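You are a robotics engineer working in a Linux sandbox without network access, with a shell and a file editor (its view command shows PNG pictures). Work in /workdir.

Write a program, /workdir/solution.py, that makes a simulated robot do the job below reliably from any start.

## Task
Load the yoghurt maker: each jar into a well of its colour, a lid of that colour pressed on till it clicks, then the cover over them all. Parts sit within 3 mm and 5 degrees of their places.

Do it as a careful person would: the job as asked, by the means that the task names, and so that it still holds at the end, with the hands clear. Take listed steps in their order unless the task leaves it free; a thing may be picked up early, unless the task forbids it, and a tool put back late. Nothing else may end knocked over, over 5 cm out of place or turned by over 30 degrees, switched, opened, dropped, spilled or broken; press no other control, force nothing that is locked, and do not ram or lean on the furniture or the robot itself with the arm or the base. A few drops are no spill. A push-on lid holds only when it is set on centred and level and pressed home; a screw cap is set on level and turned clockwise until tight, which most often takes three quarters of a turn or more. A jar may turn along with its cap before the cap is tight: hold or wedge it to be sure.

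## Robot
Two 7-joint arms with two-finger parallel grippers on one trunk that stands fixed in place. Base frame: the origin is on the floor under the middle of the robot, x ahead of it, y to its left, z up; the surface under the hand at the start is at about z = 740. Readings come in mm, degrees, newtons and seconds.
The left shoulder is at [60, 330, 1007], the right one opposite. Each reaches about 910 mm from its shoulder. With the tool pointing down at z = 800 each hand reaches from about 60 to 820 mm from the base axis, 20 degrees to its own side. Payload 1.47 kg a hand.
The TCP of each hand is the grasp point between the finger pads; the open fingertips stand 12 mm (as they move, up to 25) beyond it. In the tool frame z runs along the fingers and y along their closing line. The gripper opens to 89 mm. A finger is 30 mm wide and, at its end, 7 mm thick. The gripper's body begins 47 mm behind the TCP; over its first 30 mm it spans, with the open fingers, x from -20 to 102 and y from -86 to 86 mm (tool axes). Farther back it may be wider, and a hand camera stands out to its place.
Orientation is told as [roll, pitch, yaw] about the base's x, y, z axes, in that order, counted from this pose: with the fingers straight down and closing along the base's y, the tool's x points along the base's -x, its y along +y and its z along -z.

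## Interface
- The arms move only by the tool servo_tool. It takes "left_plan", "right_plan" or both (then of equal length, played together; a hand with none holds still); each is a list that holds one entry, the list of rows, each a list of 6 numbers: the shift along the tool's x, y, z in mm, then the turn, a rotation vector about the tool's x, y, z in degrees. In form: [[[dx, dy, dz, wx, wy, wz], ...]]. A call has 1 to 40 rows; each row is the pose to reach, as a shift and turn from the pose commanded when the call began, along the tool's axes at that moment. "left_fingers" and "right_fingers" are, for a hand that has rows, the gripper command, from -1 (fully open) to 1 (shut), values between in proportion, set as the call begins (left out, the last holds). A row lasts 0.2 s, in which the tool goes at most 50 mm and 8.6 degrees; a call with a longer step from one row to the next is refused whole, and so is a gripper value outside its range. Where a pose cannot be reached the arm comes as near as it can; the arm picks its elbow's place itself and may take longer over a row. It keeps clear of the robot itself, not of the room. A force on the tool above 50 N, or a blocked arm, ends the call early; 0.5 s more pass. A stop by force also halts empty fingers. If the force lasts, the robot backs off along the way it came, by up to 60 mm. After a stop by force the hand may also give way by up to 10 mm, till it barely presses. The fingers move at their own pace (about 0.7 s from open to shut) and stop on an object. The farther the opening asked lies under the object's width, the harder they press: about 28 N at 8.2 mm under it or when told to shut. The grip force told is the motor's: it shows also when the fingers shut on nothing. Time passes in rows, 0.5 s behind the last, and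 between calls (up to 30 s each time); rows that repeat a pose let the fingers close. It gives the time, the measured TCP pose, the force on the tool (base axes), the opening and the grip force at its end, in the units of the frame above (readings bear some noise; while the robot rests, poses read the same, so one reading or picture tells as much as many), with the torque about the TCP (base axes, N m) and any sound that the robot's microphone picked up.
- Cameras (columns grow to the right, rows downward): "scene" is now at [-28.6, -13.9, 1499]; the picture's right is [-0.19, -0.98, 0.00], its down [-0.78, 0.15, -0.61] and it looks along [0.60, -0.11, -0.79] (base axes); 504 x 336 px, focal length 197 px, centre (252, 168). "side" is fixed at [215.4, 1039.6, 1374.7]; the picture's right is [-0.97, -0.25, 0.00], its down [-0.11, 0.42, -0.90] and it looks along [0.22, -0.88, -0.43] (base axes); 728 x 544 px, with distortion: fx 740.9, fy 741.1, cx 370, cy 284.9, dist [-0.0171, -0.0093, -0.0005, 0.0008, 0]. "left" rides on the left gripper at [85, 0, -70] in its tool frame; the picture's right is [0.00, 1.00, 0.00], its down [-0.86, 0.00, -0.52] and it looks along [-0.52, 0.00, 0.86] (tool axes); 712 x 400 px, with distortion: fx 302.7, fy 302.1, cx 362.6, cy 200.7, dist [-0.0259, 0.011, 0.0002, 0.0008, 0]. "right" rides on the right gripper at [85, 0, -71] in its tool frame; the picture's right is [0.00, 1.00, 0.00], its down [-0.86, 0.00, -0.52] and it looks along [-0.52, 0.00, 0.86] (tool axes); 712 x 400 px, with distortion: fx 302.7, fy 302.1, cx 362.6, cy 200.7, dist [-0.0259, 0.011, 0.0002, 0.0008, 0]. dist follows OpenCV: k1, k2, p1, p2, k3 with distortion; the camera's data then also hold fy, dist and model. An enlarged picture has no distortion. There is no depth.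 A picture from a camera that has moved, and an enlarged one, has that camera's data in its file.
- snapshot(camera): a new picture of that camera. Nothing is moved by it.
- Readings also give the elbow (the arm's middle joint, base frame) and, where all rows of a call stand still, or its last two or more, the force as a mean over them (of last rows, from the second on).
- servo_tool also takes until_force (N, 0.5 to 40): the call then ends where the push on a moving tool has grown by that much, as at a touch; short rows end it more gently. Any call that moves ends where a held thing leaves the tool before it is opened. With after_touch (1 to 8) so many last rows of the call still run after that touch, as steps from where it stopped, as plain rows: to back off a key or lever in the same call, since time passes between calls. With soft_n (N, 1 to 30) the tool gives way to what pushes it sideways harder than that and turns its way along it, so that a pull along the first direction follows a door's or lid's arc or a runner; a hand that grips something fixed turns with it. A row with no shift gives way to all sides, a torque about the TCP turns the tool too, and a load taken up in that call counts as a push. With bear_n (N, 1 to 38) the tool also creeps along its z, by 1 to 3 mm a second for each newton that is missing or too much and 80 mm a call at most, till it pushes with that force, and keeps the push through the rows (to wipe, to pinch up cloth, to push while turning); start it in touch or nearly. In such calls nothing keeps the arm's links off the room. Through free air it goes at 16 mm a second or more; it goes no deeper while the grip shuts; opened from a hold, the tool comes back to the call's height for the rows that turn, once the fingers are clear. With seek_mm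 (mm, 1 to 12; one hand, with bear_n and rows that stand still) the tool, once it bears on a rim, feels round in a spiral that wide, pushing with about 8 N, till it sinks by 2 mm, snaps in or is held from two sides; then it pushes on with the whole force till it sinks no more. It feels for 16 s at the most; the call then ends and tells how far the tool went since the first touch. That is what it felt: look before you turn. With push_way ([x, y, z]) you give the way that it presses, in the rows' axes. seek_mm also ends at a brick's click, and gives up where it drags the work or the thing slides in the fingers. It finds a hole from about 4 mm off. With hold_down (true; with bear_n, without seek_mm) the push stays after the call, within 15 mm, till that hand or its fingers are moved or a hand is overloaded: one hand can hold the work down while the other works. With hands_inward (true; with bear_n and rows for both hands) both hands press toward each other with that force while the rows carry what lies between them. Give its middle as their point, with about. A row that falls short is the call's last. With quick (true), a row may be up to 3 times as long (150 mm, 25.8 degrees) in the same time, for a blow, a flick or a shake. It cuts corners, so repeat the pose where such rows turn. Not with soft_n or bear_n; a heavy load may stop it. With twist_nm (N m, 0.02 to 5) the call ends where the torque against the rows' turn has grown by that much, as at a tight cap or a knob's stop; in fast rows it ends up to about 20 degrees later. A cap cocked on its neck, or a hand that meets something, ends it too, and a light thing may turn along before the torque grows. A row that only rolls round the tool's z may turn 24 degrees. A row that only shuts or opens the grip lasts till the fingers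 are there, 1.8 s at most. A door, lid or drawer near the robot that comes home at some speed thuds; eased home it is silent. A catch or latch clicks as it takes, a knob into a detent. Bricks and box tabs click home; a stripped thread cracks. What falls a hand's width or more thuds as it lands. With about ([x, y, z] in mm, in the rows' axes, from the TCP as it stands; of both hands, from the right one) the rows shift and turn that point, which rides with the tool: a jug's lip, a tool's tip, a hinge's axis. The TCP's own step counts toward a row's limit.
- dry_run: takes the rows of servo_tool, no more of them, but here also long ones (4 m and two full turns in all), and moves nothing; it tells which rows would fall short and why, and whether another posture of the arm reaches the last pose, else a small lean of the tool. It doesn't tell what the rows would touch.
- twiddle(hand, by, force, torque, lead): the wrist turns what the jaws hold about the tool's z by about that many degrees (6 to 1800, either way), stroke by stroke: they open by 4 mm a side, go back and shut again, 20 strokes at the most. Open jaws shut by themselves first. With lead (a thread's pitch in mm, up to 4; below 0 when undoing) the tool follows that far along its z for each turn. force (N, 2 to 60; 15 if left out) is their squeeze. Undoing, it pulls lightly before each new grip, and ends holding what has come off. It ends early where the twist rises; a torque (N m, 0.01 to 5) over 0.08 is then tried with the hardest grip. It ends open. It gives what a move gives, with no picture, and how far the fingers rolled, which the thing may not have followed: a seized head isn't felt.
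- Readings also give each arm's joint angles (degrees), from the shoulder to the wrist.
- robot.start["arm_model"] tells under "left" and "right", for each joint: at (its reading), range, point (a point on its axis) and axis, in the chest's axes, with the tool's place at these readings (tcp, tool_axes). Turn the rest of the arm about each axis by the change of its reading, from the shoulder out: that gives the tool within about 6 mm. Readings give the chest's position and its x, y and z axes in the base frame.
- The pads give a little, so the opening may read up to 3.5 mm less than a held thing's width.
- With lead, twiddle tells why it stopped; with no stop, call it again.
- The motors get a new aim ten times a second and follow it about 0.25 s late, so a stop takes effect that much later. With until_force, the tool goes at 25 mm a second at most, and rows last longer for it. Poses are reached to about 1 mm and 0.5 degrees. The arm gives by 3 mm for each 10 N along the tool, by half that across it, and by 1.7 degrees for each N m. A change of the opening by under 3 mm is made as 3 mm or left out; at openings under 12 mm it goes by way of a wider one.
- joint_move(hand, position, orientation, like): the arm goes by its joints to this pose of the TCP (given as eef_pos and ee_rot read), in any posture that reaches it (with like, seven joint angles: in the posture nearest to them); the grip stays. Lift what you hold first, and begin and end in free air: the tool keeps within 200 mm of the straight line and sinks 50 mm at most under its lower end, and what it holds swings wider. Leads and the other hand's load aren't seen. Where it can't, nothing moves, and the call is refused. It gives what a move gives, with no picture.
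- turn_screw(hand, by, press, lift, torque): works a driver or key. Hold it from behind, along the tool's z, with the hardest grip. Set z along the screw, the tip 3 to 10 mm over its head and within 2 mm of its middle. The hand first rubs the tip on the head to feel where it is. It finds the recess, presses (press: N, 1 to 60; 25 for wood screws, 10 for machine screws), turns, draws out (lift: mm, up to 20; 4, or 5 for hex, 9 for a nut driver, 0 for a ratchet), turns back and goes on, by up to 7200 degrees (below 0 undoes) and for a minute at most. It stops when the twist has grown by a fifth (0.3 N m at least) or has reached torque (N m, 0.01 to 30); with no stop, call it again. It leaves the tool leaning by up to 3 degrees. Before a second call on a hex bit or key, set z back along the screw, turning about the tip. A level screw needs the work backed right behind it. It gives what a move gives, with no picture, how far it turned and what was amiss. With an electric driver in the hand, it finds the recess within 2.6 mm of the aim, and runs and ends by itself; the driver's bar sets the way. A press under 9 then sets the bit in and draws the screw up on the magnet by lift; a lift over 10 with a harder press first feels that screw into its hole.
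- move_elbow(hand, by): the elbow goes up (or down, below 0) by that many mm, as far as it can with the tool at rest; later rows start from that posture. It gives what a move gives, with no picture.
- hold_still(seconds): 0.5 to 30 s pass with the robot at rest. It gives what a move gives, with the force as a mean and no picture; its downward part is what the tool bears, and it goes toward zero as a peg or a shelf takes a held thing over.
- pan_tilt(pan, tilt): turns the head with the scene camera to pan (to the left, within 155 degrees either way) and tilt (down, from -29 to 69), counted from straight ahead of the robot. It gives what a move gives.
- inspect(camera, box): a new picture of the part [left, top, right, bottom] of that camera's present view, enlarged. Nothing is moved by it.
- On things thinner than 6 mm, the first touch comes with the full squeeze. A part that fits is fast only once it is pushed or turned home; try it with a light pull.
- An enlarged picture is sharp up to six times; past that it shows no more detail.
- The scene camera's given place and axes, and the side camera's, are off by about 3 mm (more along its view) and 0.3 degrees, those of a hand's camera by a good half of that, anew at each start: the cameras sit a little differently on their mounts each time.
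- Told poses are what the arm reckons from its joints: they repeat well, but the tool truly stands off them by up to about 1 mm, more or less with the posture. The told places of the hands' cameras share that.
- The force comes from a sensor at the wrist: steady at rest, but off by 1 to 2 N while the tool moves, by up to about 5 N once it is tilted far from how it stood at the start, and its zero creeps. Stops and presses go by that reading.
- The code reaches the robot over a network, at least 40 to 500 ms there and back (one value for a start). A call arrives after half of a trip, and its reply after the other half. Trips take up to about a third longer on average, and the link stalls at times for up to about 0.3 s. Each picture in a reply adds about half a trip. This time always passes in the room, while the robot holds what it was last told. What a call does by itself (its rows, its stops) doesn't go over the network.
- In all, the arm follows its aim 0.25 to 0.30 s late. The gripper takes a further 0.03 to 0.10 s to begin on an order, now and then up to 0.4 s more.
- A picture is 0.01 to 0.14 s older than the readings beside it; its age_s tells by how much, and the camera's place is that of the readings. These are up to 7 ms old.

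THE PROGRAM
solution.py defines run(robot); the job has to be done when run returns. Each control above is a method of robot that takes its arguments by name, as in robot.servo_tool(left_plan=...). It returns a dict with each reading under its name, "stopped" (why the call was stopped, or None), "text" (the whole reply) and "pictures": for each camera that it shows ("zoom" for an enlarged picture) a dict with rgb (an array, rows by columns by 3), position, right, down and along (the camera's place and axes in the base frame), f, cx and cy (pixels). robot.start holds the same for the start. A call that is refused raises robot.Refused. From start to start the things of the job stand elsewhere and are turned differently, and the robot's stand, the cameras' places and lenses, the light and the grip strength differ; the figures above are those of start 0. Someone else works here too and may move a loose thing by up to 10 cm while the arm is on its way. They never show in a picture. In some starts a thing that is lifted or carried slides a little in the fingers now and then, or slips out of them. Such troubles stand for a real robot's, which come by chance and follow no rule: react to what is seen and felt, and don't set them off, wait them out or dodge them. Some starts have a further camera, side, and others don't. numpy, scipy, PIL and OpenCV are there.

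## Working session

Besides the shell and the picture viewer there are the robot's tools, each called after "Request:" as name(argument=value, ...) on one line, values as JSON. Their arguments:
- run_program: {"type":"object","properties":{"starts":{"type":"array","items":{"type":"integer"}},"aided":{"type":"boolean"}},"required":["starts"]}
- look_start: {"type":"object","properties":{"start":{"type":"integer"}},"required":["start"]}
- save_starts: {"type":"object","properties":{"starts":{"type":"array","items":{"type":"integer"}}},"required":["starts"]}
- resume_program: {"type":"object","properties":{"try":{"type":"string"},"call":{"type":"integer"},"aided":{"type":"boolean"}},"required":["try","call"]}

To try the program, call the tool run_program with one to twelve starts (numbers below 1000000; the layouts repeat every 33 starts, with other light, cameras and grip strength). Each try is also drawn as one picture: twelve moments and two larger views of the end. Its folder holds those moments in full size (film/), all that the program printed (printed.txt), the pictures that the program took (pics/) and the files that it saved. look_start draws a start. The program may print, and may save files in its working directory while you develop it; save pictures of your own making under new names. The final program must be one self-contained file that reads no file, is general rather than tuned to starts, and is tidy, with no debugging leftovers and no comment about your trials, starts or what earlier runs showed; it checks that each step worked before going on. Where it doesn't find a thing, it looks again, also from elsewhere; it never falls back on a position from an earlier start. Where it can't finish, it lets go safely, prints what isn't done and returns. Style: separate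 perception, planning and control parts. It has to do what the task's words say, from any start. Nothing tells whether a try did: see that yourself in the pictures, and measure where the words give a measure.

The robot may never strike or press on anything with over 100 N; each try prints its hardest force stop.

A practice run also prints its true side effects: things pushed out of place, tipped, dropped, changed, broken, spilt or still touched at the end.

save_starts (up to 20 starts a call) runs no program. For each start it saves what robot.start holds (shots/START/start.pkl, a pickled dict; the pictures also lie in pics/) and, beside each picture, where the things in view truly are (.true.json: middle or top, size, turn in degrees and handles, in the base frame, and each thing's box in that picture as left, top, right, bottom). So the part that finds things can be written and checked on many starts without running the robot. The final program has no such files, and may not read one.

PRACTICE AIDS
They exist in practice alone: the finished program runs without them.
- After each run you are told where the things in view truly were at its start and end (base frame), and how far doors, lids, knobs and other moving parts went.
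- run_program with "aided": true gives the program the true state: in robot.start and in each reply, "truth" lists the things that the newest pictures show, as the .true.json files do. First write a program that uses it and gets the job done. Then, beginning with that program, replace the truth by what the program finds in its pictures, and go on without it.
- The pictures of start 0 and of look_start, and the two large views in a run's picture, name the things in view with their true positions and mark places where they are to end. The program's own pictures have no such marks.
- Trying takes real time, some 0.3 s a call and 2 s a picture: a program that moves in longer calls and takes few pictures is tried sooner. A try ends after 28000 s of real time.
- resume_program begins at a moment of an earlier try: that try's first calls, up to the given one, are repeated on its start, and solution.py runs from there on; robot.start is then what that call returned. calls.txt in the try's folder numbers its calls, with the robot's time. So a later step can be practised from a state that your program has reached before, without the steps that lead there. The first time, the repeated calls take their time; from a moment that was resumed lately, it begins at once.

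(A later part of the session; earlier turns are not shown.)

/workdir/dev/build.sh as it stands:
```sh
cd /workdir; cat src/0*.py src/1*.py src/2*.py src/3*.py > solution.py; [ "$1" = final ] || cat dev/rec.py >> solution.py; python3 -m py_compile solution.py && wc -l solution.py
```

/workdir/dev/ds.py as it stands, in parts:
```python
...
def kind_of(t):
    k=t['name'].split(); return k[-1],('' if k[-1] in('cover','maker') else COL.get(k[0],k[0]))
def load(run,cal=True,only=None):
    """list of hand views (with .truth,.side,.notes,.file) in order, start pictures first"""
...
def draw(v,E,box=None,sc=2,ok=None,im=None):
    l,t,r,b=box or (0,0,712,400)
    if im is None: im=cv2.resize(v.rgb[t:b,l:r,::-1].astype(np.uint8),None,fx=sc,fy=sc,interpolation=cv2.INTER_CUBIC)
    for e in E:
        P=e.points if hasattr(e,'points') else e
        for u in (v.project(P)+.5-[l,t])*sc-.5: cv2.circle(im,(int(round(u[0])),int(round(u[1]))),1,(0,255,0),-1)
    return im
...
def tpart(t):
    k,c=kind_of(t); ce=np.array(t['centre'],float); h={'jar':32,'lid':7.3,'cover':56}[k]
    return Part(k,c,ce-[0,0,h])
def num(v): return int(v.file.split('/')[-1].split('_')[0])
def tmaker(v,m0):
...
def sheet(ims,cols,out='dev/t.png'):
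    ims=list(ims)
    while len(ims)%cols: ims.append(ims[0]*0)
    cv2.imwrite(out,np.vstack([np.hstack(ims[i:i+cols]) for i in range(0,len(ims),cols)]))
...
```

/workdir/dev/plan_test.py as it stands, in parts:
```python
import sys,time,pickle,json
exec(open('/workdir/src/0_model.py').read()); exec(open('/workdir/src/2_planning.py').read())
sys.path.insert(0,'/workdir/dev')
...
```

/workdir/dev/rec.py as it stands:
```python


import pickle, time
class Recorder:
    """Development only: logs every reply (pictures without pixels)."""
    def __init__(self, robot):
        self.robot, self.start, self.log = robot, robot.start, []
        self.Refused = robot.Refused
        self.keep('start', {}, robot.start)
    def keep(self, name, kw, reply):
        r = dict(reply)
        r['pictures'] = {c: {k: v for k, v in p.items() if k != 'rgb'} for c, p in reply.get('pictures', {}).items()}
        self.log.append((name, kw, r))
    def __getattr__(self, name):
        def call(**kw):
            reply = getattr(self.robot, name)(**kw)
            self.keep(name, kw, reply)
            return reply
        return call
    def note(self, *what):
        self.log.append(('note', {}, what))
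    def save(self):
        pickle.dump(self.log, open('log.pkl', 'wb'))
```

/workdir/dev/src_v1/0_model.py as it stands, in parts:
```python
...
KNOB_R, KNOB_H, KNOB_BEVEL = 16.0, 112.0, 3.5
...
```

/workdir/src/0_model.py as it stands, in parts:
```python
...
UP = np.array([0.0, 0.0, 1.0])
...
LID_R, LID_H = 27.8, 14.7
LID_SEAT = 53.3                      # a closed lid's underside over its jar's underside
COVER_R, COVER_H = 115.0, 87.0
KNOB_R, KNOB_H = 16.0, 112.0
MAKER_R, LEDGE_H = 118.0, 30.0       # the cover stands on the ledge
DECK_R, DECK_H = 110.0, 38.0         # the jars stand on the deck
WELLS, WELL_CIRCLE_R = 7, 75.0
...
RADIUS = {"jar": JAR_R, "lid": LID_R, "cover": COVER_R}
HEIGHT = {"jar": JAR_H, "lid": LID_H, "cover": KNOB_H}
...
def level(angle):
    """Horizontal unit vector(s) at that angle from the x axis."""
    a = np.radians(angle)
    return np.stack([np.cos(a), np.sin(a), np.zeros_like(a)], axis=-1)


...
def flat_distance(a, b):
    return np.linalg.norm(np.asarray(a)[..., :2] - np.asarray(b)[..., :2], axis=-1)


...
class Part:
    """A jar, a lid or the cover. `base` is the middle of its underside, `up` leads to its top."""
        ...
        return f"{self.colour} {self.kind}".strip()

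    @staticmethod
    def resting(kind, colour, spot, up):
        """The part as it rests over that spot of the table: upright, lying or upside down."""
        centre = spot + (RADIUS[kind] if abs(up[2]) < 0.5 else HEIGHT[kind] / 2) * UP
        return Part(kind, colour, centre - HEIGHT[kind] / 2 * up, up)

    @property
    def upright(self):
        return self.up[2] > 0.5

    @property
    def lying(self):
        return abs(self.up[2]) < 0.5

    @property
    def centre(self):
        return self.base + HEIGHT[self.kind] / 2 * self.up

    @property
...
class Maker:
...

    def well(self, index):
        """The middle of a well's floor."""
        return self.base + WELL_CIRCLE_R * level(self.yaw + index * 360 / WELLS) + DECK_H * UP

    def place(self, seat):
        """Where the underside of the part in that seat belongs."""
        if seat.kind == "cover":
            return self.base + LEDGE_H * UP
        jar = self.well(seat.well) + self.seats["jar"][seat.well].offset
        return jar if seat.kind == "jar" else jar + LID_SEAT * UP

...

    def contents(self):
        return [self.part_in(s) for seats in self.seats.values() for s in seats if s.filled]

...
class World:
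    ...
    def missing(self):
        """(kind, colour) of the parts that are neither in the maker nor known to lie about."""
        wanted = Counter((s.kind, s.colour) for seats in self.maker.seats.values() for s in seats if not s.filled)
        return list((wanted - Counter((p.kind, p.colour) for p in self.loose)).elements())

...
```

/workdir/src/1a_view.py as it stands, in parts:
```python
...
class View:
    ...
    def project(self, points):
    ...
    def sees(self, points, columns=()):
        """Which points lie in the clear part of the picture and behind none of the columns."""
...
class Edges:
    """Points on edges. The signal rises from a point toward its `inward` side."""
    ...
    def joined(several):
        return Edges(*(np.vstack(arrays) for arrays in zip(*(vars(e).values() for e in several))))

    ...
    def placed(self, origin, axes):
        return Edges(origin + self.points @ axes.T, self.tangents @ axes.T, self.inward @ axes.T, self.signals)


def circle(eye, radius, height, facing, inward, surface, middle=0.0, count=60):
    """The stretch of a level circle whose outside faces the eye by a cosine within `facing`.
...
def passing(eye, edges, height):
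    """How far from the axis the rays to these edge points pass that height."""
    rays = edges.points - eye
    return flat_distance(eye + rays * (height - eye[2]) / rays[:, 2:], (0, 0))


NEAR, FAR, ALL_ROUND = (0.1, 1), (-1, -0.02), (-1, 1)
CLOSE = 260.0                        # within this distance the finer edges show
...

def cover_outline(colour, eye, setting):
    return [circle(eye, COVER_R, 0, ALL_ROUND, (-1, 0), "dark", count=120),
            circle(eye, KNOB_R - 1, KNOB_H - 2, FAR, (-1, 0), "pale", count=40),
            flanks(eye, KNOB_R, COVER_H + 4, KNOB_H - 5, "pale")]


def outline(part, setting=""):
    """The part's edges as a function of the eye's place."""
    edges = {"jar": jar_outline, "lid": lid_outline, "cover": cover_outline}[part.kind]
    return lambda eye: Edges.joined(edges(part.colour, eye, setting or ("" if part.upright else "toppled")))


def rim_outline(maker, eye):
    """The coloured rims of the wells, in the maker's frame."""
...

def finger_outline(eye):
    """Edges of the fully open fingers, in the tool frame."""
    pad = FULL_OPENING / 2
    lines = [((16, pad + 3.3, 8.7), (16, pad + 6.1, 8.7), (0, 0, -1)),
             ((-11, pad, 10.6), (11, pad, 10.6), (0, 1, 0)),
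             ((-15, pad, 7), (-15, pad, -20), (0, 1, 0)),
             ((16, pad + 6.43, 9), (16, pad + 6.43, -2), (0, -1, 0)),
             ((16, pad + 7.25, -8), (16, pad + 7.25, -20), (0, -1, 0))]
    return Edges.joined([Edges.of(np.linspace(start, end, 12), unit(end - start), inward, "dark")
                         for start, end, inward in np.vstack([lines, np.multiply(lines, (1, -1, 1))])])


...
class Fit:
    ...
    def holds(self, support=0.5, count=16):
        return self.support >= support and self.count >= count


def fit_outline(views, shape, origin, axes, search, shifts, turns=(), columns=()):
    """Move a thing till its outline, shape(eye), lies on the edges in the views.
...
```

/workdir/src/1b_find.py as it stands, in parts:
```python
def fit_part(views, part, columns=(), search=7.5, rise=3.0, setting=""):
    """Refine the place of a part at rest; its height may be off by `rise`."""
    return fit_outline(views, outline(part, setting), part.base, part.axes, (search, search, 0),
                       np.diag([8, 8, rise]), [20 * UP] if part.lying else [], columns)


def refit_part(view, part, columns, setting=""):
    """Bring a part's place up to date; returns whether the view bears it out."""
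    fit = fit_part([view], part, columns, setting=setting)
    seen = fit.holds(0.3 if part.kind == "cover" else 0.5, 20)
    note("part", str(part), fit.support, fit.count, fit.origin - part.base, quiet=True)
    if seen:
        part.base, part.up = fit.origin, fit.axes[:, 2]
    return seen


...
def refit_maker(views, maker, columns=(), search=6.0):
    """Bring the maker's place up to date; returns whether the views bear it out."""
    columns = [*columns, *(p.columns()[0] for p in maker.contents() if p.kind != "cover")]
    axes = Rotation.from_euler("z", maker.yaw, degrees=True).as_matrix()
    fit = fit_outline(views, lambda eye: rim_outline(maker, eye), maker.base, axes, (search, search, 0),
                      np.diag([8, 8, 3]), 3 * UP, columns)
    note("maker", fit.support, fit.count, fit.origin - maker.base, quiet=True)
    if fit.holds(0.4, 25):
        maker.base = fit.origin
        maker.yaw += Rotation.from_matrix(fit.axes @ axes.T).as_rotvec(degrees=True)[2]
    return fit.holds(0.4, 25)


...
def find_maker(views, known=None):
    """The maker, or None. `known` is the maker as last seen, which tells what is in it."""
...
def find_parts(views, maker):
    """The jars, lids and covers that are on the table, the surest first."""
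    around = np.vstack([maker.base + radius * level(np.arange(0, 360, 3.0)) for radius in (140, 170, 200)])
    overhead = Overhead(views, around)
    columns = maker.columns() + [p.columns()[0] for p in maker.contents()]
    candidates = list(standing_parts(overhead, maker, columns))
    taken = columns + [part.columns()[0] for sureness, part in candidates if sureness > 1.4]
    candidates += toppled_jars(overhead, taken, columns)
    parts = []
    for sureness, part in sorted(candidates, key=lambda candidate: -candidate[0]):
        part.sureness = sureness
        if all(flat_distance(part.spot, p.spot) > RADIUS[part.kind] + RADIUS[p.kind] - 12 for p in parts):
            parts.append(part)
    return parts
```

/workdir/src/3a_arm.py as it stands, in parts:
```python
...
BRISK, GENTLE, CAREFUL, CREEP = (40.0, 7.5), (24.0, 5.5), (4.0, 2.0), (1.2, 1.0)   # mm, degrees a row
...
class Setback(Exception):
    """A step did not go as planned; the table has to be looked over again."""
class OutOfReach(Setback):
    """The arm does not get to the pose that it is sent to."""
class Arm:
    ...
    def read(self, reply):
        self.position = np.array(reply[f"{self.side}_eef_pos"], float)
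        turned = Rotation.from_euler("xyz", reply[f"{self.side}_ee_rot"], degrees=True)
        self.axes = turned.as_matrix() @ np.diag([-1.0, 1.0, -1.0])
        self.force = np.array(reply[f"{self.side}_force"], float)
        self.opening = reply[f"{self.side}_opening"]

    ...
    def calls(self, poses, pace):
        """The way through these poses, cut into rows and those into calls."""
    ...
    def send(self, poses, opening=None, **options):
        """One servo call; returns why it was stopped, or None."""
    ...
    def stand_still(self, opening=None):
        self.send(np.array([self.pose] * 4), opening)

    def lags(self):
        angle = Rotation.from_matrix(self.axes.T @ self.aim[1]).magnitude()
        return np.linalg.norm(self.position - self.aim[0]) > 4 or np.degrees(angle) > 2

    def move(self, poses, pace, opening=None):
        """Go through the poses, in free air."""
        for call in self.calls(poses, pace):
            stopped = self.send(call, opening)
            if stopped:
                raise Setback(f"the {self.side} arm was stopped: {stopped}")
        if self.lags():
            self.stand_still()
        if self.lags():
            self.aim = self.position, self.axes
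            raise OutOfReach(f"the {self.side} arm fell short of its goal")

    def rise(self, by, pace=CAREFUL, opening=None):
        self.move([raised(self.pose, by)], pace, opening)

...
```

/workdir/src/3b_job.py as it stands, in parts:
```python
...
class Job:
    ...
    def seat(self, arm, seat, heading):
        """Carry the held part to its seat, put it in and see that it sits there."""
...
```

```bash
cd /workdir && python3 - <<'EOF'
p='src/0_model.py'; s=open(p).read()
s=s.replace('KNOB_R, KNOB_H = 16.0, 112.0','KNOB_R, KNOB_H, KNOB_BEVEL = 16.0, 112.0, 3.0')
open(p,'w').write(s)
p='src/1a_view.py'; s=open(p).read()
s=s.replace('''def cover_outline(colour, eye, setting):
''','''def cover_outline(colour, eye, setting):
    if np.linalg.norm(eye - KNOB_H * UP) < CLOSE - 60:      # from close by, the knob alone is plain to see
        return [circle(eye, KNOB_R, COVER_H, NEAR, (0, 1), "any", count=40),
                circle(eye, KNOB_R, KNOB_H - KNOB_BEVEL, (0.2, 1), (0, 1), "any", count=40),
                circle(eye, KNOB_R - KNOB_BEVEL, KNOB_H, ALL_ROUND, (-1, 0), "any", count=40)]
''')
s=s.replace('''def finger_outline(eye):''','''def lid_tops_outline(maker, eye):
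    """The tops of the closed lids, in the maker's frame."""
    middles = WELL_CIRCLE_R * level(np.arange(WELLS) * 360 / WELLS)
    return Edges.joined([circle(eye, LID_R, DECK_H + LID_SEAT + LID_H - 0.5, (-1, 0.05), (-1, 0), colour, middle, 40)
                         for middle, colour in zip(middles, maker.colours)])


def finger_outline(eye):''')
open(p,'w').write(s)
p='src/1b_find.py'; s=open(p).read()
s=s.replace('''    columns = [*columns, *(p.columns()[0] for p in maker.contents() if p.kind != "cover")]
    axes = Rotation.from_euler("z", maker.yaw, degrees=True).as_matrix()
    fit = fit_outline(views, lambda eye: rim_outline(maker, eye), maker.base, axes, (search, search, 0),
''','''    if all(seat.filled for seat in maker.seats["lid"]):
        shape = lid_tops_outline
    else:
        shape, columns = rim_outline, [*columns, *(p.columns()[0] for p in maker.contents())]
    axes = Rotation.from_euler("z", maker.yaw, degrees=True).as_matrix()
    fit = fit_outline(views, functools.partial(shape, maker), maker.base, axes, (search, search, 0),
''')
s=s.replace('fit.holds(0.3 if part.kind == "cover" else 0.5, 20)','fit.holds(0.5, 20)')
open(p,'w').write(s)
p='src/3a_arm.py'; s=open(p).read()
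old=s[s.index('    def move(self, poses'):s.index('    def rise(')]
new='''    def follow(self, poses, pace, opening=None):
        for call in self.calls(poses, pace):
            stopped = self.send(call, opening)
            if stopped:
                raise Setback(f"the {self.side} arm was stopped: {stopped}")

    def move(self, poses, pace, opening=None):
        """Go through the poses, in free air, and make up for what a long way leaves off."""
        self.follow(poses, pace, opening)
        if self.lags():
            self.stand_still()
            self.aim = self.position, self.axes
            self.follow(poses[-1:], CAREFUL)
        if self.lags():
            self.aim = self.position, self.axes
            raise OutOfReach(f"the {self.side} arm fell short of its goal")

'''
s=s.replace(old,new); open(p,'w').write(s)
EOF
cat > dev/t17.py <<'EOF'
exec(open('/workdir/dev/ds.py').read())
for run in ('runs/015_start1','runs/015_start99'):
  A=load(run,only=lambda n:n>(490 if run[-1]=='1' else 440)); m0=find_maker(A[2:13])
  S=[v for v in A if v.rgb.shape[0]>10 and num(v)>100 and v.opening>88][:11]
  for v in A:
    if v.rgb.shape[0]<10 or num(v)<100: continue
    T=[t for t in v.truth if kind_of(t)[0]=='cover']
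    if not T or np.linalg.norm(T[0]['centre']-v.tool_position)>120: continue
    p=tpart(T[0]); m=tmaker(v,m0)
    f=fit_part([v],p); out=[f.origin-p.base,round(f.support,2)]
    if m and flat_distance(m.base,p.base)<10:
        for s in m.seats['lid']: s.filled=True
        m.seats['cover'][0].filled=False
        g=fit_outline([v],functools.partial(lid_tops_outline,m),m.base,Rotation.from_euler('z',m.yaw,degrees=True).as_matrix(),(6,6,0),np.diag([8,8,3]),3*UP)
        out+=['maker',g.origin-m.base,round(g.support,2),g.count,'rel',(g.origin-m.base)-(f.origin-p.base)]; k=m
    print(num(v),round(v.opening),*out)
  k2=find_maker(S,k); print('survey',k2.base-k.base,[(str(p),p.sureness) for p in find_parts(S,k2)])
EOF
python3 dev/t17.py; sh dev/build.sh; grep -n "transfer.*cover" dev/a.txt dev/b.txt -A1 | cut -c1-100 | head -12
```

```text
495 52 [-1.1   2.35  1.14] 0.82
499 32 [-1.16  1.55  0.35] 0.91
503 32 [-1.19  2.08  0.13] 0.96 maker [-0.93  2.03 -0.14] 0.82 131 rel [ 0.26 -0.06 -0.28]
506 32 [-1.12  1.13  0.48] 0.94 maker [-0.52  1.65 -0.36] 0.86 126 rel [ 0.6   0.52 -0.85]
510 32 [-1.11  1.96 -0.25] 0.93
544 52 [-0.77  1.66  1.35] 0.81
548 32 [-1.3   2.24  0.3 ] 0.93
553 32 [-1.46  1.62  0.14] 0.9 maker [-0.6   2.09 -0.21] 0.81 130 rel [ 0.85  0.47 -0.35]
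556 32 [-0.49  1.54  0.01] 0.94
590 52 [-0.57  1.94  0.82] 0.82
594 32 [-0.52  1.48  0.24] 0.97
598 32 [-1.58  1.83  0.  ] 0.9 maker [-0.79  2.48 -0.13] 0.78 127 rel [ 0.78  0.65 -0.13]
601 32 [-1.11  1.36 -0.09] 0.94 maker [-0.69  1.61 -0.5 ] 0.85 125 rel [ 0.42  0.25 -0.41]
605 32 [-0.86  2.3  -0.39] 0.94
survey [0.77 2.36 0.77] [('cover', np.float64(1.2561349357877456)), ('yellow lid', np.float64(0.6127412824919729))]
507 52 [ 1.08 -0.37  0.65] 0.82
536 52 [ 1.09 -0.33  0.75] 0.82
540 32 [ 0.06 -0.87 -0.57] 0.93
544 31 [ 0.5  -1.25 -0.65] 0.94 maker [ 2.17 -0.68 -0.37] 0.75 118 rel [1.67 0.57 0.28]
547 31 [ 0.43 -0.78 -0.8 ] 0.96 maker [ 2.22 -0.45 -0.05] 0.83 121 rel [1.79 0.33 0.75]
551 31 [ 0.24 -0.78 -0.3 ] 0.97
survey [ 2.41 -0.36  0.22] [('cover', np.float64(1.066459184107573))]
1710 solution.py
dev/a.txt:764:   note transfer right cover [ 695.2 -379.5  741.4] 0.0 -4.47 0.0 cover 22.97 0.0
dev/a.txt-765-446 dry every row is in reach
--
dev/a.txt:826:   note transfer right cover [ 693.  -376.4  741.6] 0.0 -4.2 0.0 cover 23.05 0.0
dev/a.txt-827-494 dry every row is in reach
--
dev/a.txt:881:   note transfer right cover [ 691.5 -373.   741.5] 0.0 -3.91 0.0 cover 23.05 0.0
dev/a.txt-882-538 dry every row is in reach
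--
dev/b.txt:769:   note transfer right cover [ 584.5 -416.3  740.1] 0.0 -9.35 0.0 cover 18.76 0.0
dev/b.txt-770-452 dry every row is in reach
--
```

```bash
cd /workdir && python3 - <<'EOF'
p='src/1a_view.py'; s=open(p).read()
old=s[s.index('def lid_tops_outline'):s.index('def finger_outline')]
new='''def lid_tops_outline(maker, eye):
    """The tops of the closed lids, in the maker's frame."""
    return Edges.joined([circle(eye, LID_R, LID_H - 0.5, (-1, 0.05), (-1, 0), seat.colour,
                                (maker.place(seat) - maker.base) @ maker.axes, 40) for seat in maker.seats["lid"]])


'''
s=s.replace(old,new); open(p,'w').write(s)
p='src/0_model.py'; s=open(p).read()
s=s.replace('''    def well(self, index):''','''    @property
    def axes(self):
        return Rotation.from_euler("z", self.yaw, degrees=True).as_matrix()

    def well(self, index):''')
s=s.replace('''    def contents(self):''','''    def wanted(self):
        """How many parts of each (kind, colour) it has yet to get."""
        return Counter((s.kind, s.colour) for seats in self.seats.values() for s in seats if not s.filled)

    def contents(self):''')
s=s.replace('''        wanted = Counter((s.kind, s.colour) for seats in self.maker.seats.values() for s in seats if not s.filled)
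        return list((wanted - Counter((p.kind, p.colour) for p in self.loose)).elements())''','''        return list((self.maker.wanted() - Counter((p.kind, p.colour) for p in self.loose)).elements())''')
open(p,'w').write(s)
p='src/1b_find.py'; s=open(p).read()
s=s.replace('''    axes = Rotation.from_euler("z", maker.yaw, degrees=True).as_matrix()
    fit = fit_outline(views, functools.partial(shape, maker), maker.base, axes,''','''    fit = fit_outline(views, functools.partial(shape, maker), maker.base, maker.axes,''')
s=s.replace("fit.axes @ axes.T","fit.axes @ maker.axes.T")
s=s.replace('''    parts = []
    for sureness, part in sorted(candidates, key=lambda candidate: -candidate[0]):
        part.sureness = sureness
        if all(flat_distance(part.spot, p.spot) > RADIUS[part.kind] + RADIUS[p.kind] - 12 for p in parts):
            parts.append(part)
''','''    parts, wanted = [], maker.wanted()
    for sureness, part in sorted(candidates, key=lambda candidate: -candidate[0]):
        part.sureness = sureness
        apart = all(flat_distance(part.spot, p.spot) > RADIUS[part.kind] + RADIUS[p.kind] - 12 for p in parts)
        if apart and (sureness > 1.2 or wanted[part.kind, part.colour] > 0):
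            parts.append(part)
            wanted[part.kind, part.colour] -= 1
''')
open(p,'w').write(s)
EOF
sh dev/build.sh; python3 dev/t17.py | tail -3
```

```text
1717 solution.py
547 31 [ 0.43 -0.78 -0.8 ] 0.96 maker [ 2.22 -0.45 -0.05] 0.83 121 rel [1.79 0.33 0.75]
551 31 [ 0.24 -0.78 -0.3 ] 0.97
survey [ 2.41 -0.36  0.22] [('cover', np.float64(1.066459184107573))]
```

Request:
run_program(starts=[3,46,65], aided=true)

```text
start 3: the program ran to its end; ended at 774 s after 451 calls; force stops 0; side effects: none; picture: runs/016_start3/film.png
truly, at the start (base frame, mm): yoghurt maker middle [573.0, -242.0, 765.0], turned -90.0 degrees; blueberry yoghurt jar middle [647.0, -61.0, 772.0], turned -132.0 degrees; maple yoghurt jar middle [517.0, 66.0, 772.0], turned 97.0 degrees; strawberry yoghurt jar middle [469.0, 171.0, 772.0], turned -60.0 degrees; maple yoghurt jar middle [382.0, 100.0, 772.0], turned 58.0 degrees; blueberry yoghurt jar middle [656.0, 123.0, 772.0], turned 52.0 degrees; strawberry yoghurt jar middle [654.0, 27.0, 772.0], turned -70.0 degrees; maple yoghurt jar middle [561.0, -18.0, 772.0], turned -76.0 degrees; yoghurt maker cover middle [643.0, -538.0, 796.0], turned 25.0 degrees; blue jar lid middle [402.0, -158.0, 747.0], turned -3.0 degrees; yellow jar lid middle [392.0, -418.0, 747.0], turned -32.0 degrees; red jar lid middle [381.0, -245.0, 747.0], turned -143.0 degrees; yellow jar lid middle [410.0, 19.0, 747.0], turned 1.0 degrees; blue jar lid middle [418.0, -553.0, 747.0], turned -52.0 degrees; red jar lid middle [452.0, -60.0, 747.0], turned 4.0 degrees; yellow jar lid middle [412.0, -325.0, 747.0], turned 0.0 degrees
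truly, at the end (base frame, mm): yoghurt maker middle [573.0, -242.0, 765.0], turned -90.0 degrees; blueberry yoghurt jar middle [642.0, -209.0, 810.0], turned -100.0 degrees; maple yoghurt jar middle [641.0, -275.0, 810.0], turned 62.0 degrees; strawberry yoghurt jar middle [590.0, -168.0, 810.0], turned -114.0 degrees; maple yoghurt jar middle [527.0, -300.0, 810.0], turned -27.0 degrees; blueberry yoghurt jar middle [499.0, -242.0, 810.0], turned 26.0 degrees; strawberry yoghurt jar middle [591.0, -314.0, 810.0], turned -100.0 degrees; maple yoghurt jar middle [527.0, -182.0, 810.0], turned -87.0 degrees; yoghurt maker cover middle [574.0, -241.0, 826.0], turned 54.0 degrees; blue jar lid middle [499.0, -242.0, 839.0], turned -19.0 degrees; yellow jar lid middle [527.0, -182.0, 839.0], turned 11.0 degrees; red jar lid middle [590.0, -168.0, 839.0], turned -171.0 degrees; yellow jar lid middle [641.0, -275.0, 839.0], turned 7.0 degrees; blue jar lid middle [642.0, -209.0, 839.0], turned -69.0 degrees; red jar lid middle [591.0, -314.0, 839.0], turned -29.0 degrees; yellow jar lid middle [527.0, -300.0, 839.0], turned -7.0 degrees
seat blue jar of well 0 True 6.5 -0.0 [-0.8 -0.2 -0.2]
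Setback: the yellow jar is no longer where it was

start 46: the program ran to its end; ended at 867 s after 505 calls; force stops 0; side effects: none; picture: runs/016_start46/film.png
truly, at the start (base frame, mm): yoghurt maker middle [730.0, -90.0, 765.0], turned -90.0 degrees; blueberry yoghurt jar middle [728.0, 89.0, 772.0], turned 99.0 degrees; maple yoghurt jar middle [768.0, 178.0, 772.0], turned -125.0 degrees; strawberry yoghurt jar middle [742.0, 315.0, 772.0], turned -38.0 degrees; maple yoghurt jar middle [613.0, 84.0, 772.0], turned 44.0 degrees; blueberry yoghurt jar middle [820.0, 260.0, 772.0], turned -90.0 degrees; strawberry yoghurt jar middle [661.0, 268.0, 772.0], turned 0.0 degrees; maple yoghurt jar middle [670.0, 172.0, 772.0], turned -115.0 degrees; yoghurt maker cover middle [817.0, -372.0, 796.0], turned -85.0 degrees; blue jar lid middle [565.0, -13.0, 747.0], turned -1.0 degrees; yellow jar lid middle [631.0, -401.0, 747.0], turned 104.0 degrees; red jar lid middle [565.0, -87.0, 747.0], turned -3.0 degrees; yellow jar lid middle [562.0, 165.0, 747.0], turned 0.0 degrees; blue jar lid middle [611.0, -266.0, 747.0], turned 144.0 degrees; red jar lid middle [506.0, 245.0, 747.0], turned -159.0 degrees; yellow jar lid middle [549.0, -177.0, 747.0], turned -12.0 degrees
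truly, at the end (base frame, mm): yoghurt maker middle [730.0, -90.0, 765.0], turned -90.0 degrees; blueberry yoghurt jar middle [798.0, -57.0, 810.0], turned 87.0 degrees; maple yoghurt jar middle [685.0, -148.0, 810.0], turned -151.0 degrees; strawberry yoghurt jar middle [747.0, -17.0, 810.0], turned -61.0 degrees; maple yoghurt jar middle [684.0, -31.0, 810.0], turned 37.0 degrees; blueberry yoghurt jar middle [656.0, -90.0, 810.0], turned -120.0 degrees; strawberry yoghurt jar middle [747.0, -162.0, 810.0], turned -50.0 degrees; maple yoghurt jar middle [798.0, -122.0, 810.0], turned -91.0 degrees; yoghurt maker cover middle [731.0, -89.0, 826.0], turned -62.0 degrees; blue jar lid middle [798.0, -57.0, 839.0], turned 6.0 degrees; yellow jar lid middle [798.0, -122.0, 839.0], turned 166.0 degrees; red jar lid middle [747.0, -17.0, 839.0], turned 10.0 degrees; yellow jar lid middle [684.0, -31.0, 839.0], turned -19.0 degrees; blue jar lid middle [656.0, -90.0, 839.0], turned -146.0 degrees; red jar lid middle [747.0, -162.0, 839.0], turned 161.0 degrees; yellow jar lid middle [685.0, -148.0, 839.0], turned -28.0 degrees
Setback: the yellow jar slipped out of the fingers
transfer left red jar [661.1 268.6 740.1] 0.0 -5.9 0.0 None -28.2 0.0
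confirm False [0. 0. 0.]
Setback: the cover is not seen in its place

start 65: the program ran to its end; ended at 813 s after 461 calls; force stops 0; side effects: none; picture: runs/016_start65/film.png
truly, at the start (base frame, mm): yoghurt maker middle [680.0, -190.0, 765.0], turned -90.0 degrees; blueberry yoghurt jar middle [696.0, 80.0, 772.0], turned 134.0 degrees; maple yoghurt jar middle [788.0, -1.0, 772.0], turned 134.0 degrees; strawberry yoghurt jar middle [525.0, 174.0, 772.0], turned 68.0 degrees; maple yoghurt jar middle [595.0, -6.0, 772.0], turned -106.0 degrees; blueberry yoghurt jar middle [772.0, 207.0, 772.0], turned 167.0 degrees; strawberry yoghurt jar middle [785.0, 102.0, 772.0], turned -112.0 degrees; maple yoghurt jar middle [588.0, 78.0, 772.0], turned -108.0 degrees; yoghurt maker cover middle [744.0, -489.0, 796.0], turned 150.0 degrees; blue jar lid middle [493.0, -94.0, 747.0], turned -8.0 degrees; yellow jar lid middle [506.0, -411.0, 747.0], turned 91.0 degrees; red jar lid middle [498.0, -198.0, 747.0], turned 8.0 degrees; yellow jar lid middle [493.0, 77.0, 747.0], turned -2.0 degrees; blue jar lid middle [538.0, -521.0, 747.0], turned -99.0 degrees; red jar lid middle [492.0, -2.0, 747.0], turned -87.0 degrees; yellow jar lid middle [501.0, -296.0, 747.0], turned 13.0 degrees
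truly, at the end (base frame, mm): yoghurt maker middle [680.0, -190.0, 765.0], turned -90.0 degrees; blueberry yoghurt jar middle [749.0, -157.0, 810.0], turned 115.0 degrees; maple yoghurt jar middle [749.0, -223.0, 810.0], turned 173.0 degrees; strawberry yoghurt jar middle [697.0, -263.0, 810.0], turned 27.0 degrees; maple yoghurt jar middle [634.0, -249.0, 810.0], turned -164.0 degrees; blueberry yoghurt jar middle [606.0, -190.0, 810.0], turned 67.0 degrees; strawberry yoghurt jar middle [698.0, -117.0, 810.0], turned -129.0 degrees; maple yoghurt jar middle [634.0, -131.0, 810.0], turned -127.0 degrees; yoghurt maker cover middle [681.0, -190.0, 826.0], turned 176.0 degrees; blue jar lid middle [606.0, -190.0, 839.0], turned 38.0 degrees; yellow jar lid middle [634.0, -131.0, 839.0], turned 125.0 degrees; red jar lid middle [697.0, -263.0, 839.0], turned -17.0 degrees; yellow jar lid middle [749.0, -223.0, 839.0], turned 9.0 degrees; blue jar lid middle [749.0, -157.0, 839.0], turned -129.0 degrees; red jar lid middle [698.0, -117.0, 839.0], turned -113.0 degrees; yellow jar lid middle [634.0, -249.0, 839.0], turned -17.0 degrees
transfer left blue jar [770.5 208.9 738.6] 40.0 65.3 0.0 None -24.5 0.0
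Setback: the red lid is no longer where it was
```

View /workdir/runs/016_start46/film.png

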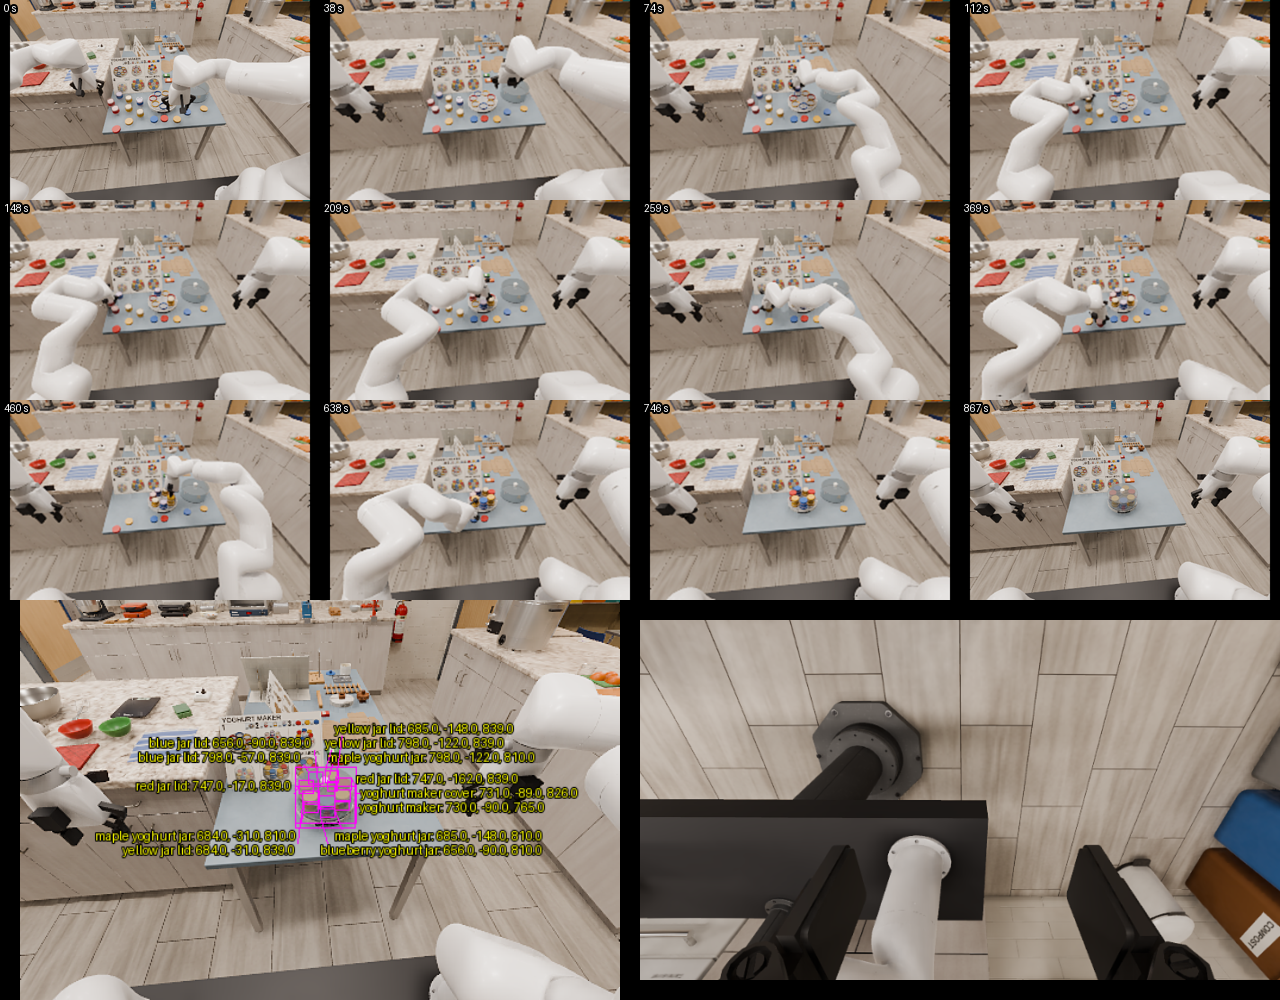

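```bash
cd /workdir && cp -r src dev/src_v2; for r in 3 46 65; do python3 dev/lg.py runs/016_start$r > dev/l$r.txt; done; grep -h -B9 "no longer" dev/l3.txt dev/l65.txt | cut -c1-190; grep -B16 -A22 "True 6.5" dev/l3.txt | cut -c1-190;  grep -B10 "not seen" dev/l46.txt | cut -c1-190; python3 dev/slip.py runs/016_start46 | head -5
```

```text
   note part blue jar 0.94 49 [1.  0.6 0.5]
   note confirm True [1.  0.6 0.5]
   note transfer right yellow jar [557.8 -18.8 740.8] 0.0 32.01 0.0 yellow jar of well 2 27.61 0.0
118 dry every row is in reach
119 servo r 3 {} t 211.8 [ 494.2 -242.7  883. ] [  -0.3   20.  -169.1] F [-0.5  0.1 -0.3] o 60.8 g 0.0 
120 servo r 12 {'right_fingers': -0.46} t 214.8 [558.4 -19.5 843.7] [   0.1    0.3 -147.8] F [-0.2  0.1 -0.2] o 64.7 g 0.1 
121 snapshot right 146_right.png
   note part red lid 1.0 52 [-0.2 -1.3  0.2]
   note part yellow jar 0.0 0 [0. 0. 0.]
   note Setback: the yellow jar is no longer where it was
--
225 servo r 6 {} t 414.3 [ 633.1 -131.4  870.8] [   0.2    0.1 -156. ] F [-0.4 -0.6 -0.1] o 0.0 g 22.8 
226 servo r 9 {} t 416.8 [ 633.3 -131.   896.5] [   0.2    0.1 -156. ] F [-0.4 -0.6 -0.1] o 0.0 g 22.9 
   note transfer right red lid [490.7  -3.7 739.8] 0.0 37.14 0.0 red lid of well 5 5.81 0.0
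227 dry every row is in reach
228 servo r 12 {'right_fingers': -0.55} t 422.4 [490.3  -4.9 802.8] [   0.1    0.3 -142.9] F [-0.3 -0.5  0. ] o 69.0 g 0.1 
229 snapshot right 267_right.png
   note part blue lid 1.0 38 [-0.5 -2.1  0.7]
   note part yellow lid 1.0 65 [-0.  -0.4  0.5]
   note part red lid 0.0 0 [0. 0. 0.]
   note Setback: the red lid is no longer where it was
   note gripfit 0.95 58
   note grip True [-37.5   0.1 114.7] 20.0
   note seat cover True 0.14 -0.0 [ 0.  -0.1 -1.2]
477 servo r 4 {'right_fingers': 0.1} t 830.2 [725.8 -91.  890.4] [   0.2   20.2 -160.3] F [-0.1 -0.3  0.1] o 40.0 g 0.1 
478 servo r 6 {} t 832.0 [725.8 -91.2 901.9] [   0.2   20.2 -160.3] F [-0.1 -0.5  0. ] o 40.0 g 0.1 
479 servo r 4 {} t 833.5 [725.5 -90.7 932. ] [   0.2   20.2 -160.3] F [ 0.  -0.3  0.3] o 40.0 g 0.0 
480 snapshot right 531_right.png
   note maker 0.92 146 [-0.2  0.1  0.2]
   note part cover 0.46 26 [-0.4  2.3  1. ]
   note confirm False [0. 0. 0.]
   note Setback: the cover is not seen in its place
runs/016_start46 Setback: the yellow jar slipped out of the fingers
   260.9 [666.7, 169.0, 792.3] 52.0 27.5 [([670.0, 171.0, 772.0], 0, -115.0)] []
   263.4 [666.1, 168.9, 902.8] 0.0 16.2 [([706.0, 180.0, 772.0], 0, -113.0)] ['stopped in row 6 (right hand): the held thing left the tool; the commanded pose is now the measured one']
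   268.7 [360.0, -419.8, 1077.4] 0.0 16.8 [([706.0, 180.0, 772.0], 0, -113.0)] []
   271.3 [360.1, -419.8, 1077.3] 0.0 16.9 [([706.0, 180.0, 772.0], 0, -113.0)] []
```

```bash
cd /workdir && cat > dev/moves.py <<'EOF'
"""things that changed place while not near a hand"""
import pickle,sys,numpy as np
for run in sys.argv[1:]:
    L=pickle.load(open(run+'/log.pkl','rb')); known=None; ci=0; hands=[]
    for n,k,r in L:
        if n=='note': continue
        ci+=n!='start'
        for s in('left','right'):
            if s+'_eef_pos' in r: hands=(hands+[np.array(r[s+'_eef_pos'])])[-4:]
        T=r.get('truth') or []
        if known is None: known=[(t['name'],np.array(t['centre'])) for t in T]; continue
        for t in T:
            c=np.array(t['centre']); same=[i for i,(nm,p) in enumerate(known) if nm==t['name']]
            d=[np.linalg.norm(known[i][1]-c) for i in same]
            if same and min(d)<0.1: continue
            free=[i for i in same if all(np.linalg.norm(known[i][1]-u['centre'])>0.1 for u in T if u['name']==t['name'])]
            if not free: known.append((t['name'],c)); continue
            i=min(free,key=lambda i:np.linalg.norm(known[i][1]-c)); p=known[i][1]
            near=min(np.linalg.norm(h-c) for h in hands)
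            if np.linalg.norm(p-c)>3 and near>(75 if 'cover' in t['name'] else 35): print(run,ci,t['name'],p,'->',c,'tilt',t['tilt'],'hand',round(near))
            known[i]=(t['name'],c)
EOF
python3 dev/moves.py runs/016_start{3,46,65} runs/015_start{1,99}; grep -B16 -A16 "True 6.[45]" dev/l3.txt | cut -c1-190; cat > dev/ov.py <<'EOF'
"""overlay the fitted outline of the part nearest the tool: ov.py run kind num..."""
exec(open('/workdir/dev/ds.py').read())
run,kind=sys.argv[1:3]; N=list(map(int,sys.argv[3:])); ims=[]
for v in load(run,only=lambda n:n in N):
    if num(v) not in N: continue
    t=min((t for t in v.truth if kind_of(t)[0]==kind),key=lambda t:np.linalg.norm(t['centre']-v.tool_position)); p=tpart(t)
    setting='in well' if 770<p.base[2]<790 else ''
    f=fit_part([v],p,setting=setting); print(num(v),t['centre'],t['tilt'],f.origin-p.base,f.support,f.count)
    u=v.project(p.base+(100 if kind=='cover' else HEIGHT[kind]/2)*UP).astype(int); u=np.clip(u,(100,100),(612,300)); box=(u[0]-100,u[1]-100,u[0]+100,u[1]+100)
    E=outline(p,setting)(v.eye-f.origin).placed(f.origin,f.axes)
    ims+=[draw(v,[],box,3),draw(v,[E[v.sees(E.points)]],box,3)]
sheet(ims,2)
EOF
python3 dev/ov.py runs/016_start46 cover 531
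```

```text
runs/016_start3 120 maple yoghurt jar [561. -18. 772.] -> [524.  40. 772.] tilt 0 hand 99
runs/016_start46 147 maple yoghurt jar [670. 171. 772.] -> [706. 180. 772.] tilt 0 hand 46
runs/016_start65 228 red jar lid [492.  -2. 747.] -> [560. -30. 747.] tilt 0 hand 93
runs/015_start99 498 yoghurt maker cover [ 583. -413.  832.] -> [ 595. -415.  796.] tilt 0 hand 81
83 servo r 18 {'until_force': 6.0} t 153.5 [ 640.1 -209.3  849.1] [  -0.3    0.1 -123.1] F [ 0.   0.  -1.7] o 52.0 g 28.1 
84 snapshot right 104_right.png
   note gripfit 0.89 88
   note grip True [-0.3 -0.2 51.6] -0.0
   note maker 0.92 171 [ 0.9 -0.1  0.1]
   note line [ 0.8 -0.6 -1.4 -0.1  0. ]
85 servo r 4 {} t 155.2 [ 640.8 -209.4  847.6] [   0.2    0.2 -123.1] F [ 0.   0.1 -1.7] o 52.0 g 27.5 
86 snapshot right 106_right.png
   note gripfit 0.87 86
   note grip True [-0.3 -0.1 51.5] -0.0
   note maker 0.93 164 [ 0.  -0.2  0. ]
   note line [-0.2 -0.3  0.1 -0.1 -0.1]
87 servo r 24 {'until_force': 9.0} t 158.7 [ 640.9 -209.4  838.5] [   0.2    0.3 -123.2] F [-0.8 -0.2 -0.2] o 52.0 g 27.5 stopped in row 13 (right hand): the force on the tool changed by as 
88 snapshot right 108_right.png
   note gripfit 0.88 87
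   note grip True [-0.3 -0.1 51.6] -0.0
   note seat blue jar of well 0 True 6.45 -0.0 [-0.8 -0.2 -0.2]
89 servo r 5 {} t 160.6 [ 641.1 -210.   850.1] [  -0.3    0.1 -123.1] F [-0.3  0.2 -1.4] o 52.0 g 27.5 
90 snapshot right 110_right.png
   note gripfit 0.89 85
   note grip True [-0.3 -0.2 51.5] -0.0
   note maker 0.95 175 [-0.1  0.3 -0.3]
   note line [-0.3 -0.  -2.4 -0.   0. ]
91 servo r 26 {'until_force': 9.0} t 166.0 [ 641.4 -209.3  830.3] [  -0.3    0.1 -123.2] F [-0.4  0.4  0.2] o 52.0 g 28.1 stopped in row 23 (right hand): the force on the tool changed by as 
92 snapshot right 113_right.png
   note gripfit 0.86 85
   note grip True [-0.2 -0.1 51.5] -0.0
   note seat blue jar of well 0 True -0.82 -0.0 [-0.4  0.4  0.2]
93 servo r 4 {'right_fingers': -0.35} t 167.7 [ 640.9 -209.3  830.2] [   0.2    0.2 -123.1] F [-0.3  0.2 -0.1] o 60.1 g 0.1 
94 servo r 6 {} t 169.5 [ 640.7 -209.9  842.3] [   0.2    0.2 -123.1] F [-0.6  0.1 -0.1] o 60.1 g 0.1 
95 servo r 4 {} t 171.0 [ 640.1 -209.5  879.9] [   0.2    0.2 -123.1] F [-0.1  0.1  0.1] o 60.1 g 0.0 
96 snapshot right 117_right.png
   note maker 0.96 223 [-0.6 -0.3  0.2]
531 [731.0, -89.0, 826.0] 0 [-1.71  2.92  1.21] 0.48214285714285715 27
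```

View /workdir/dev/t.png

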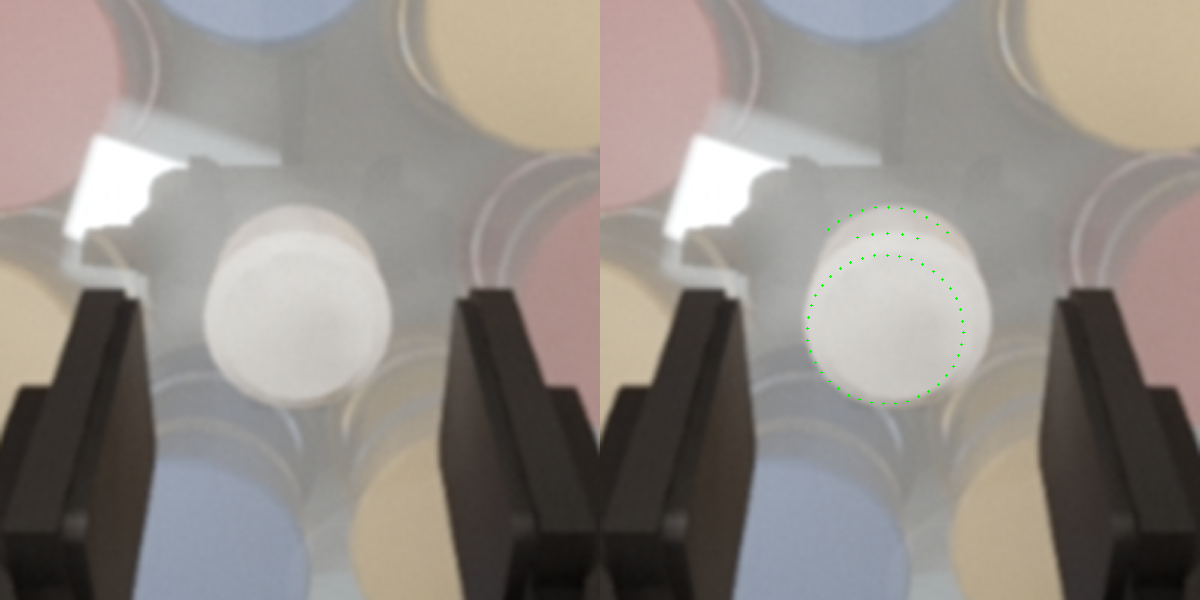

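```bash
cd /workdir && python3 - <<'EOF'
p='src/1a_view.py'; s=open(p).read()
old=s[s.index('        return [circle(eye, KNOB_R, COVER_H, NEAR'):s.index('    return [circle(eye, COVER_R, 0')]
new='''        bevel = circle(eye, KNOB_R, KNOB_H - KNOB_BEVEL, ALL_ROUND, (-1, 0), "any", count=40)
        return [circle(eye, KNOB_R, COVER_H, NEAR, (0, 1), "any", count=40),
                circle(eye, KNOB_R - KNOB_BEVEL, KNOB_H, (-1, -0.2), (-1, 0), "any", count=40),
                bevel[passing(eye, bevel, KNOB_H) > KNOB_R - KNOB_BEVEL + 1.5]]
'''
s=s.replace(old,new); open(p,'w').write(s)
EOF
cat > dev/t17.py <<'EOF'
exec(open('/workdir/dev/ds.py').read())
for run in sys.argv[1:]:
  L=pickle.load(open(run+'/log.pkl','rb'))
  A=load(run,only=lambda n:n>430); out=[]
  for v in A:
    if v.rgb.shape[0]<10 or num(v)<100: continue
    T=[t for t in v.truth if kind_of(t)[0]=='cover']
    if not T or np.linalg.norm(T[0]['centre']-v.tool_position)>120: continue
    p=tpart(T[0]); fs=[]
    for d in ((0,0,0),(4,-3,1),(-3,4,-1)):
        q=Part('cover','',p.base+d); fs.append(fit_part([v],q))
    f=fs[0]; out.append(f"{round(v.opening)}:{f.origin-p.base} {min(g.support for g in fs):.2f} {max(np.linalg.norm(g.origin-f.origin) for g in fs):.1f}")
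  print(run,*out[:8],sep='\n   ')
EOF
python3 dev/t17.py runs/015_start99 runs/016_start{3,46,65}
```

```text
runs/015_start99
   52:[ 0.92 -0.39  0.34] 0.90 0.2
   52:[ 0.91 -0.38  0.41] 0.88 0.3
   32:[ 0.07 -0.88 -0.59] 0.94 0.1
   31:[ 0.47 -1.25 -0.65] 0.94 0.1
   31:[ 0.42 -0.79 -0.84] 0.96 0.1
   31:[ 0.17 -0.83 -0.37] 0.96 0.1
runs/016_start3
   52:[-1.39  1.28  1.42] 0.92 0.3
   32:[-1.48  0.54  0.76] 0.90 0.1
   32:[-3.05 -0.21  1.02] 0.96 0.1
   32:[-2.15 -0.26  0.88] 0.92 0.1
   32:[-1.9  -0.17  0.64] 0.92 0.1
   40:[-2.68  0.42  0.71] 0.93 0.2
runs/016_start46
   52:[-0.62  1.56 -0.54] 0.88 0.2
   32:[-0.66  1.   -0.64] 0.88 0.1
   32:[-0.76  0.62 -0.61] 0.80 3.2
   32:[-0.04  0.37 -1.04] 1.00 0.1
   32:[ 0.01  0.45 -0.56] 0.98 0.1
   40:[-0.94  0.99 -0.34] 0.82 0.1
runs/016_start65
   52:[-1.38 -1.74 -0.41] 0.79 0.2
   32:[-1.53 -1.61 -0.72] 0.92 0.1
   32:[-0.38 -0.86  0.25] 0.81 0.6
   32:[-0.83 -1.45 -0.13] 0.94 0.1
   32:[-1.06 -1.9  -0.29] 0.94 0.1
   40:[-0.99 -1.85 -0.61] 0.90 0.1
```

```bash
cd /workdir && sh dev/build.sh
```

```text
1718 solution.py
```

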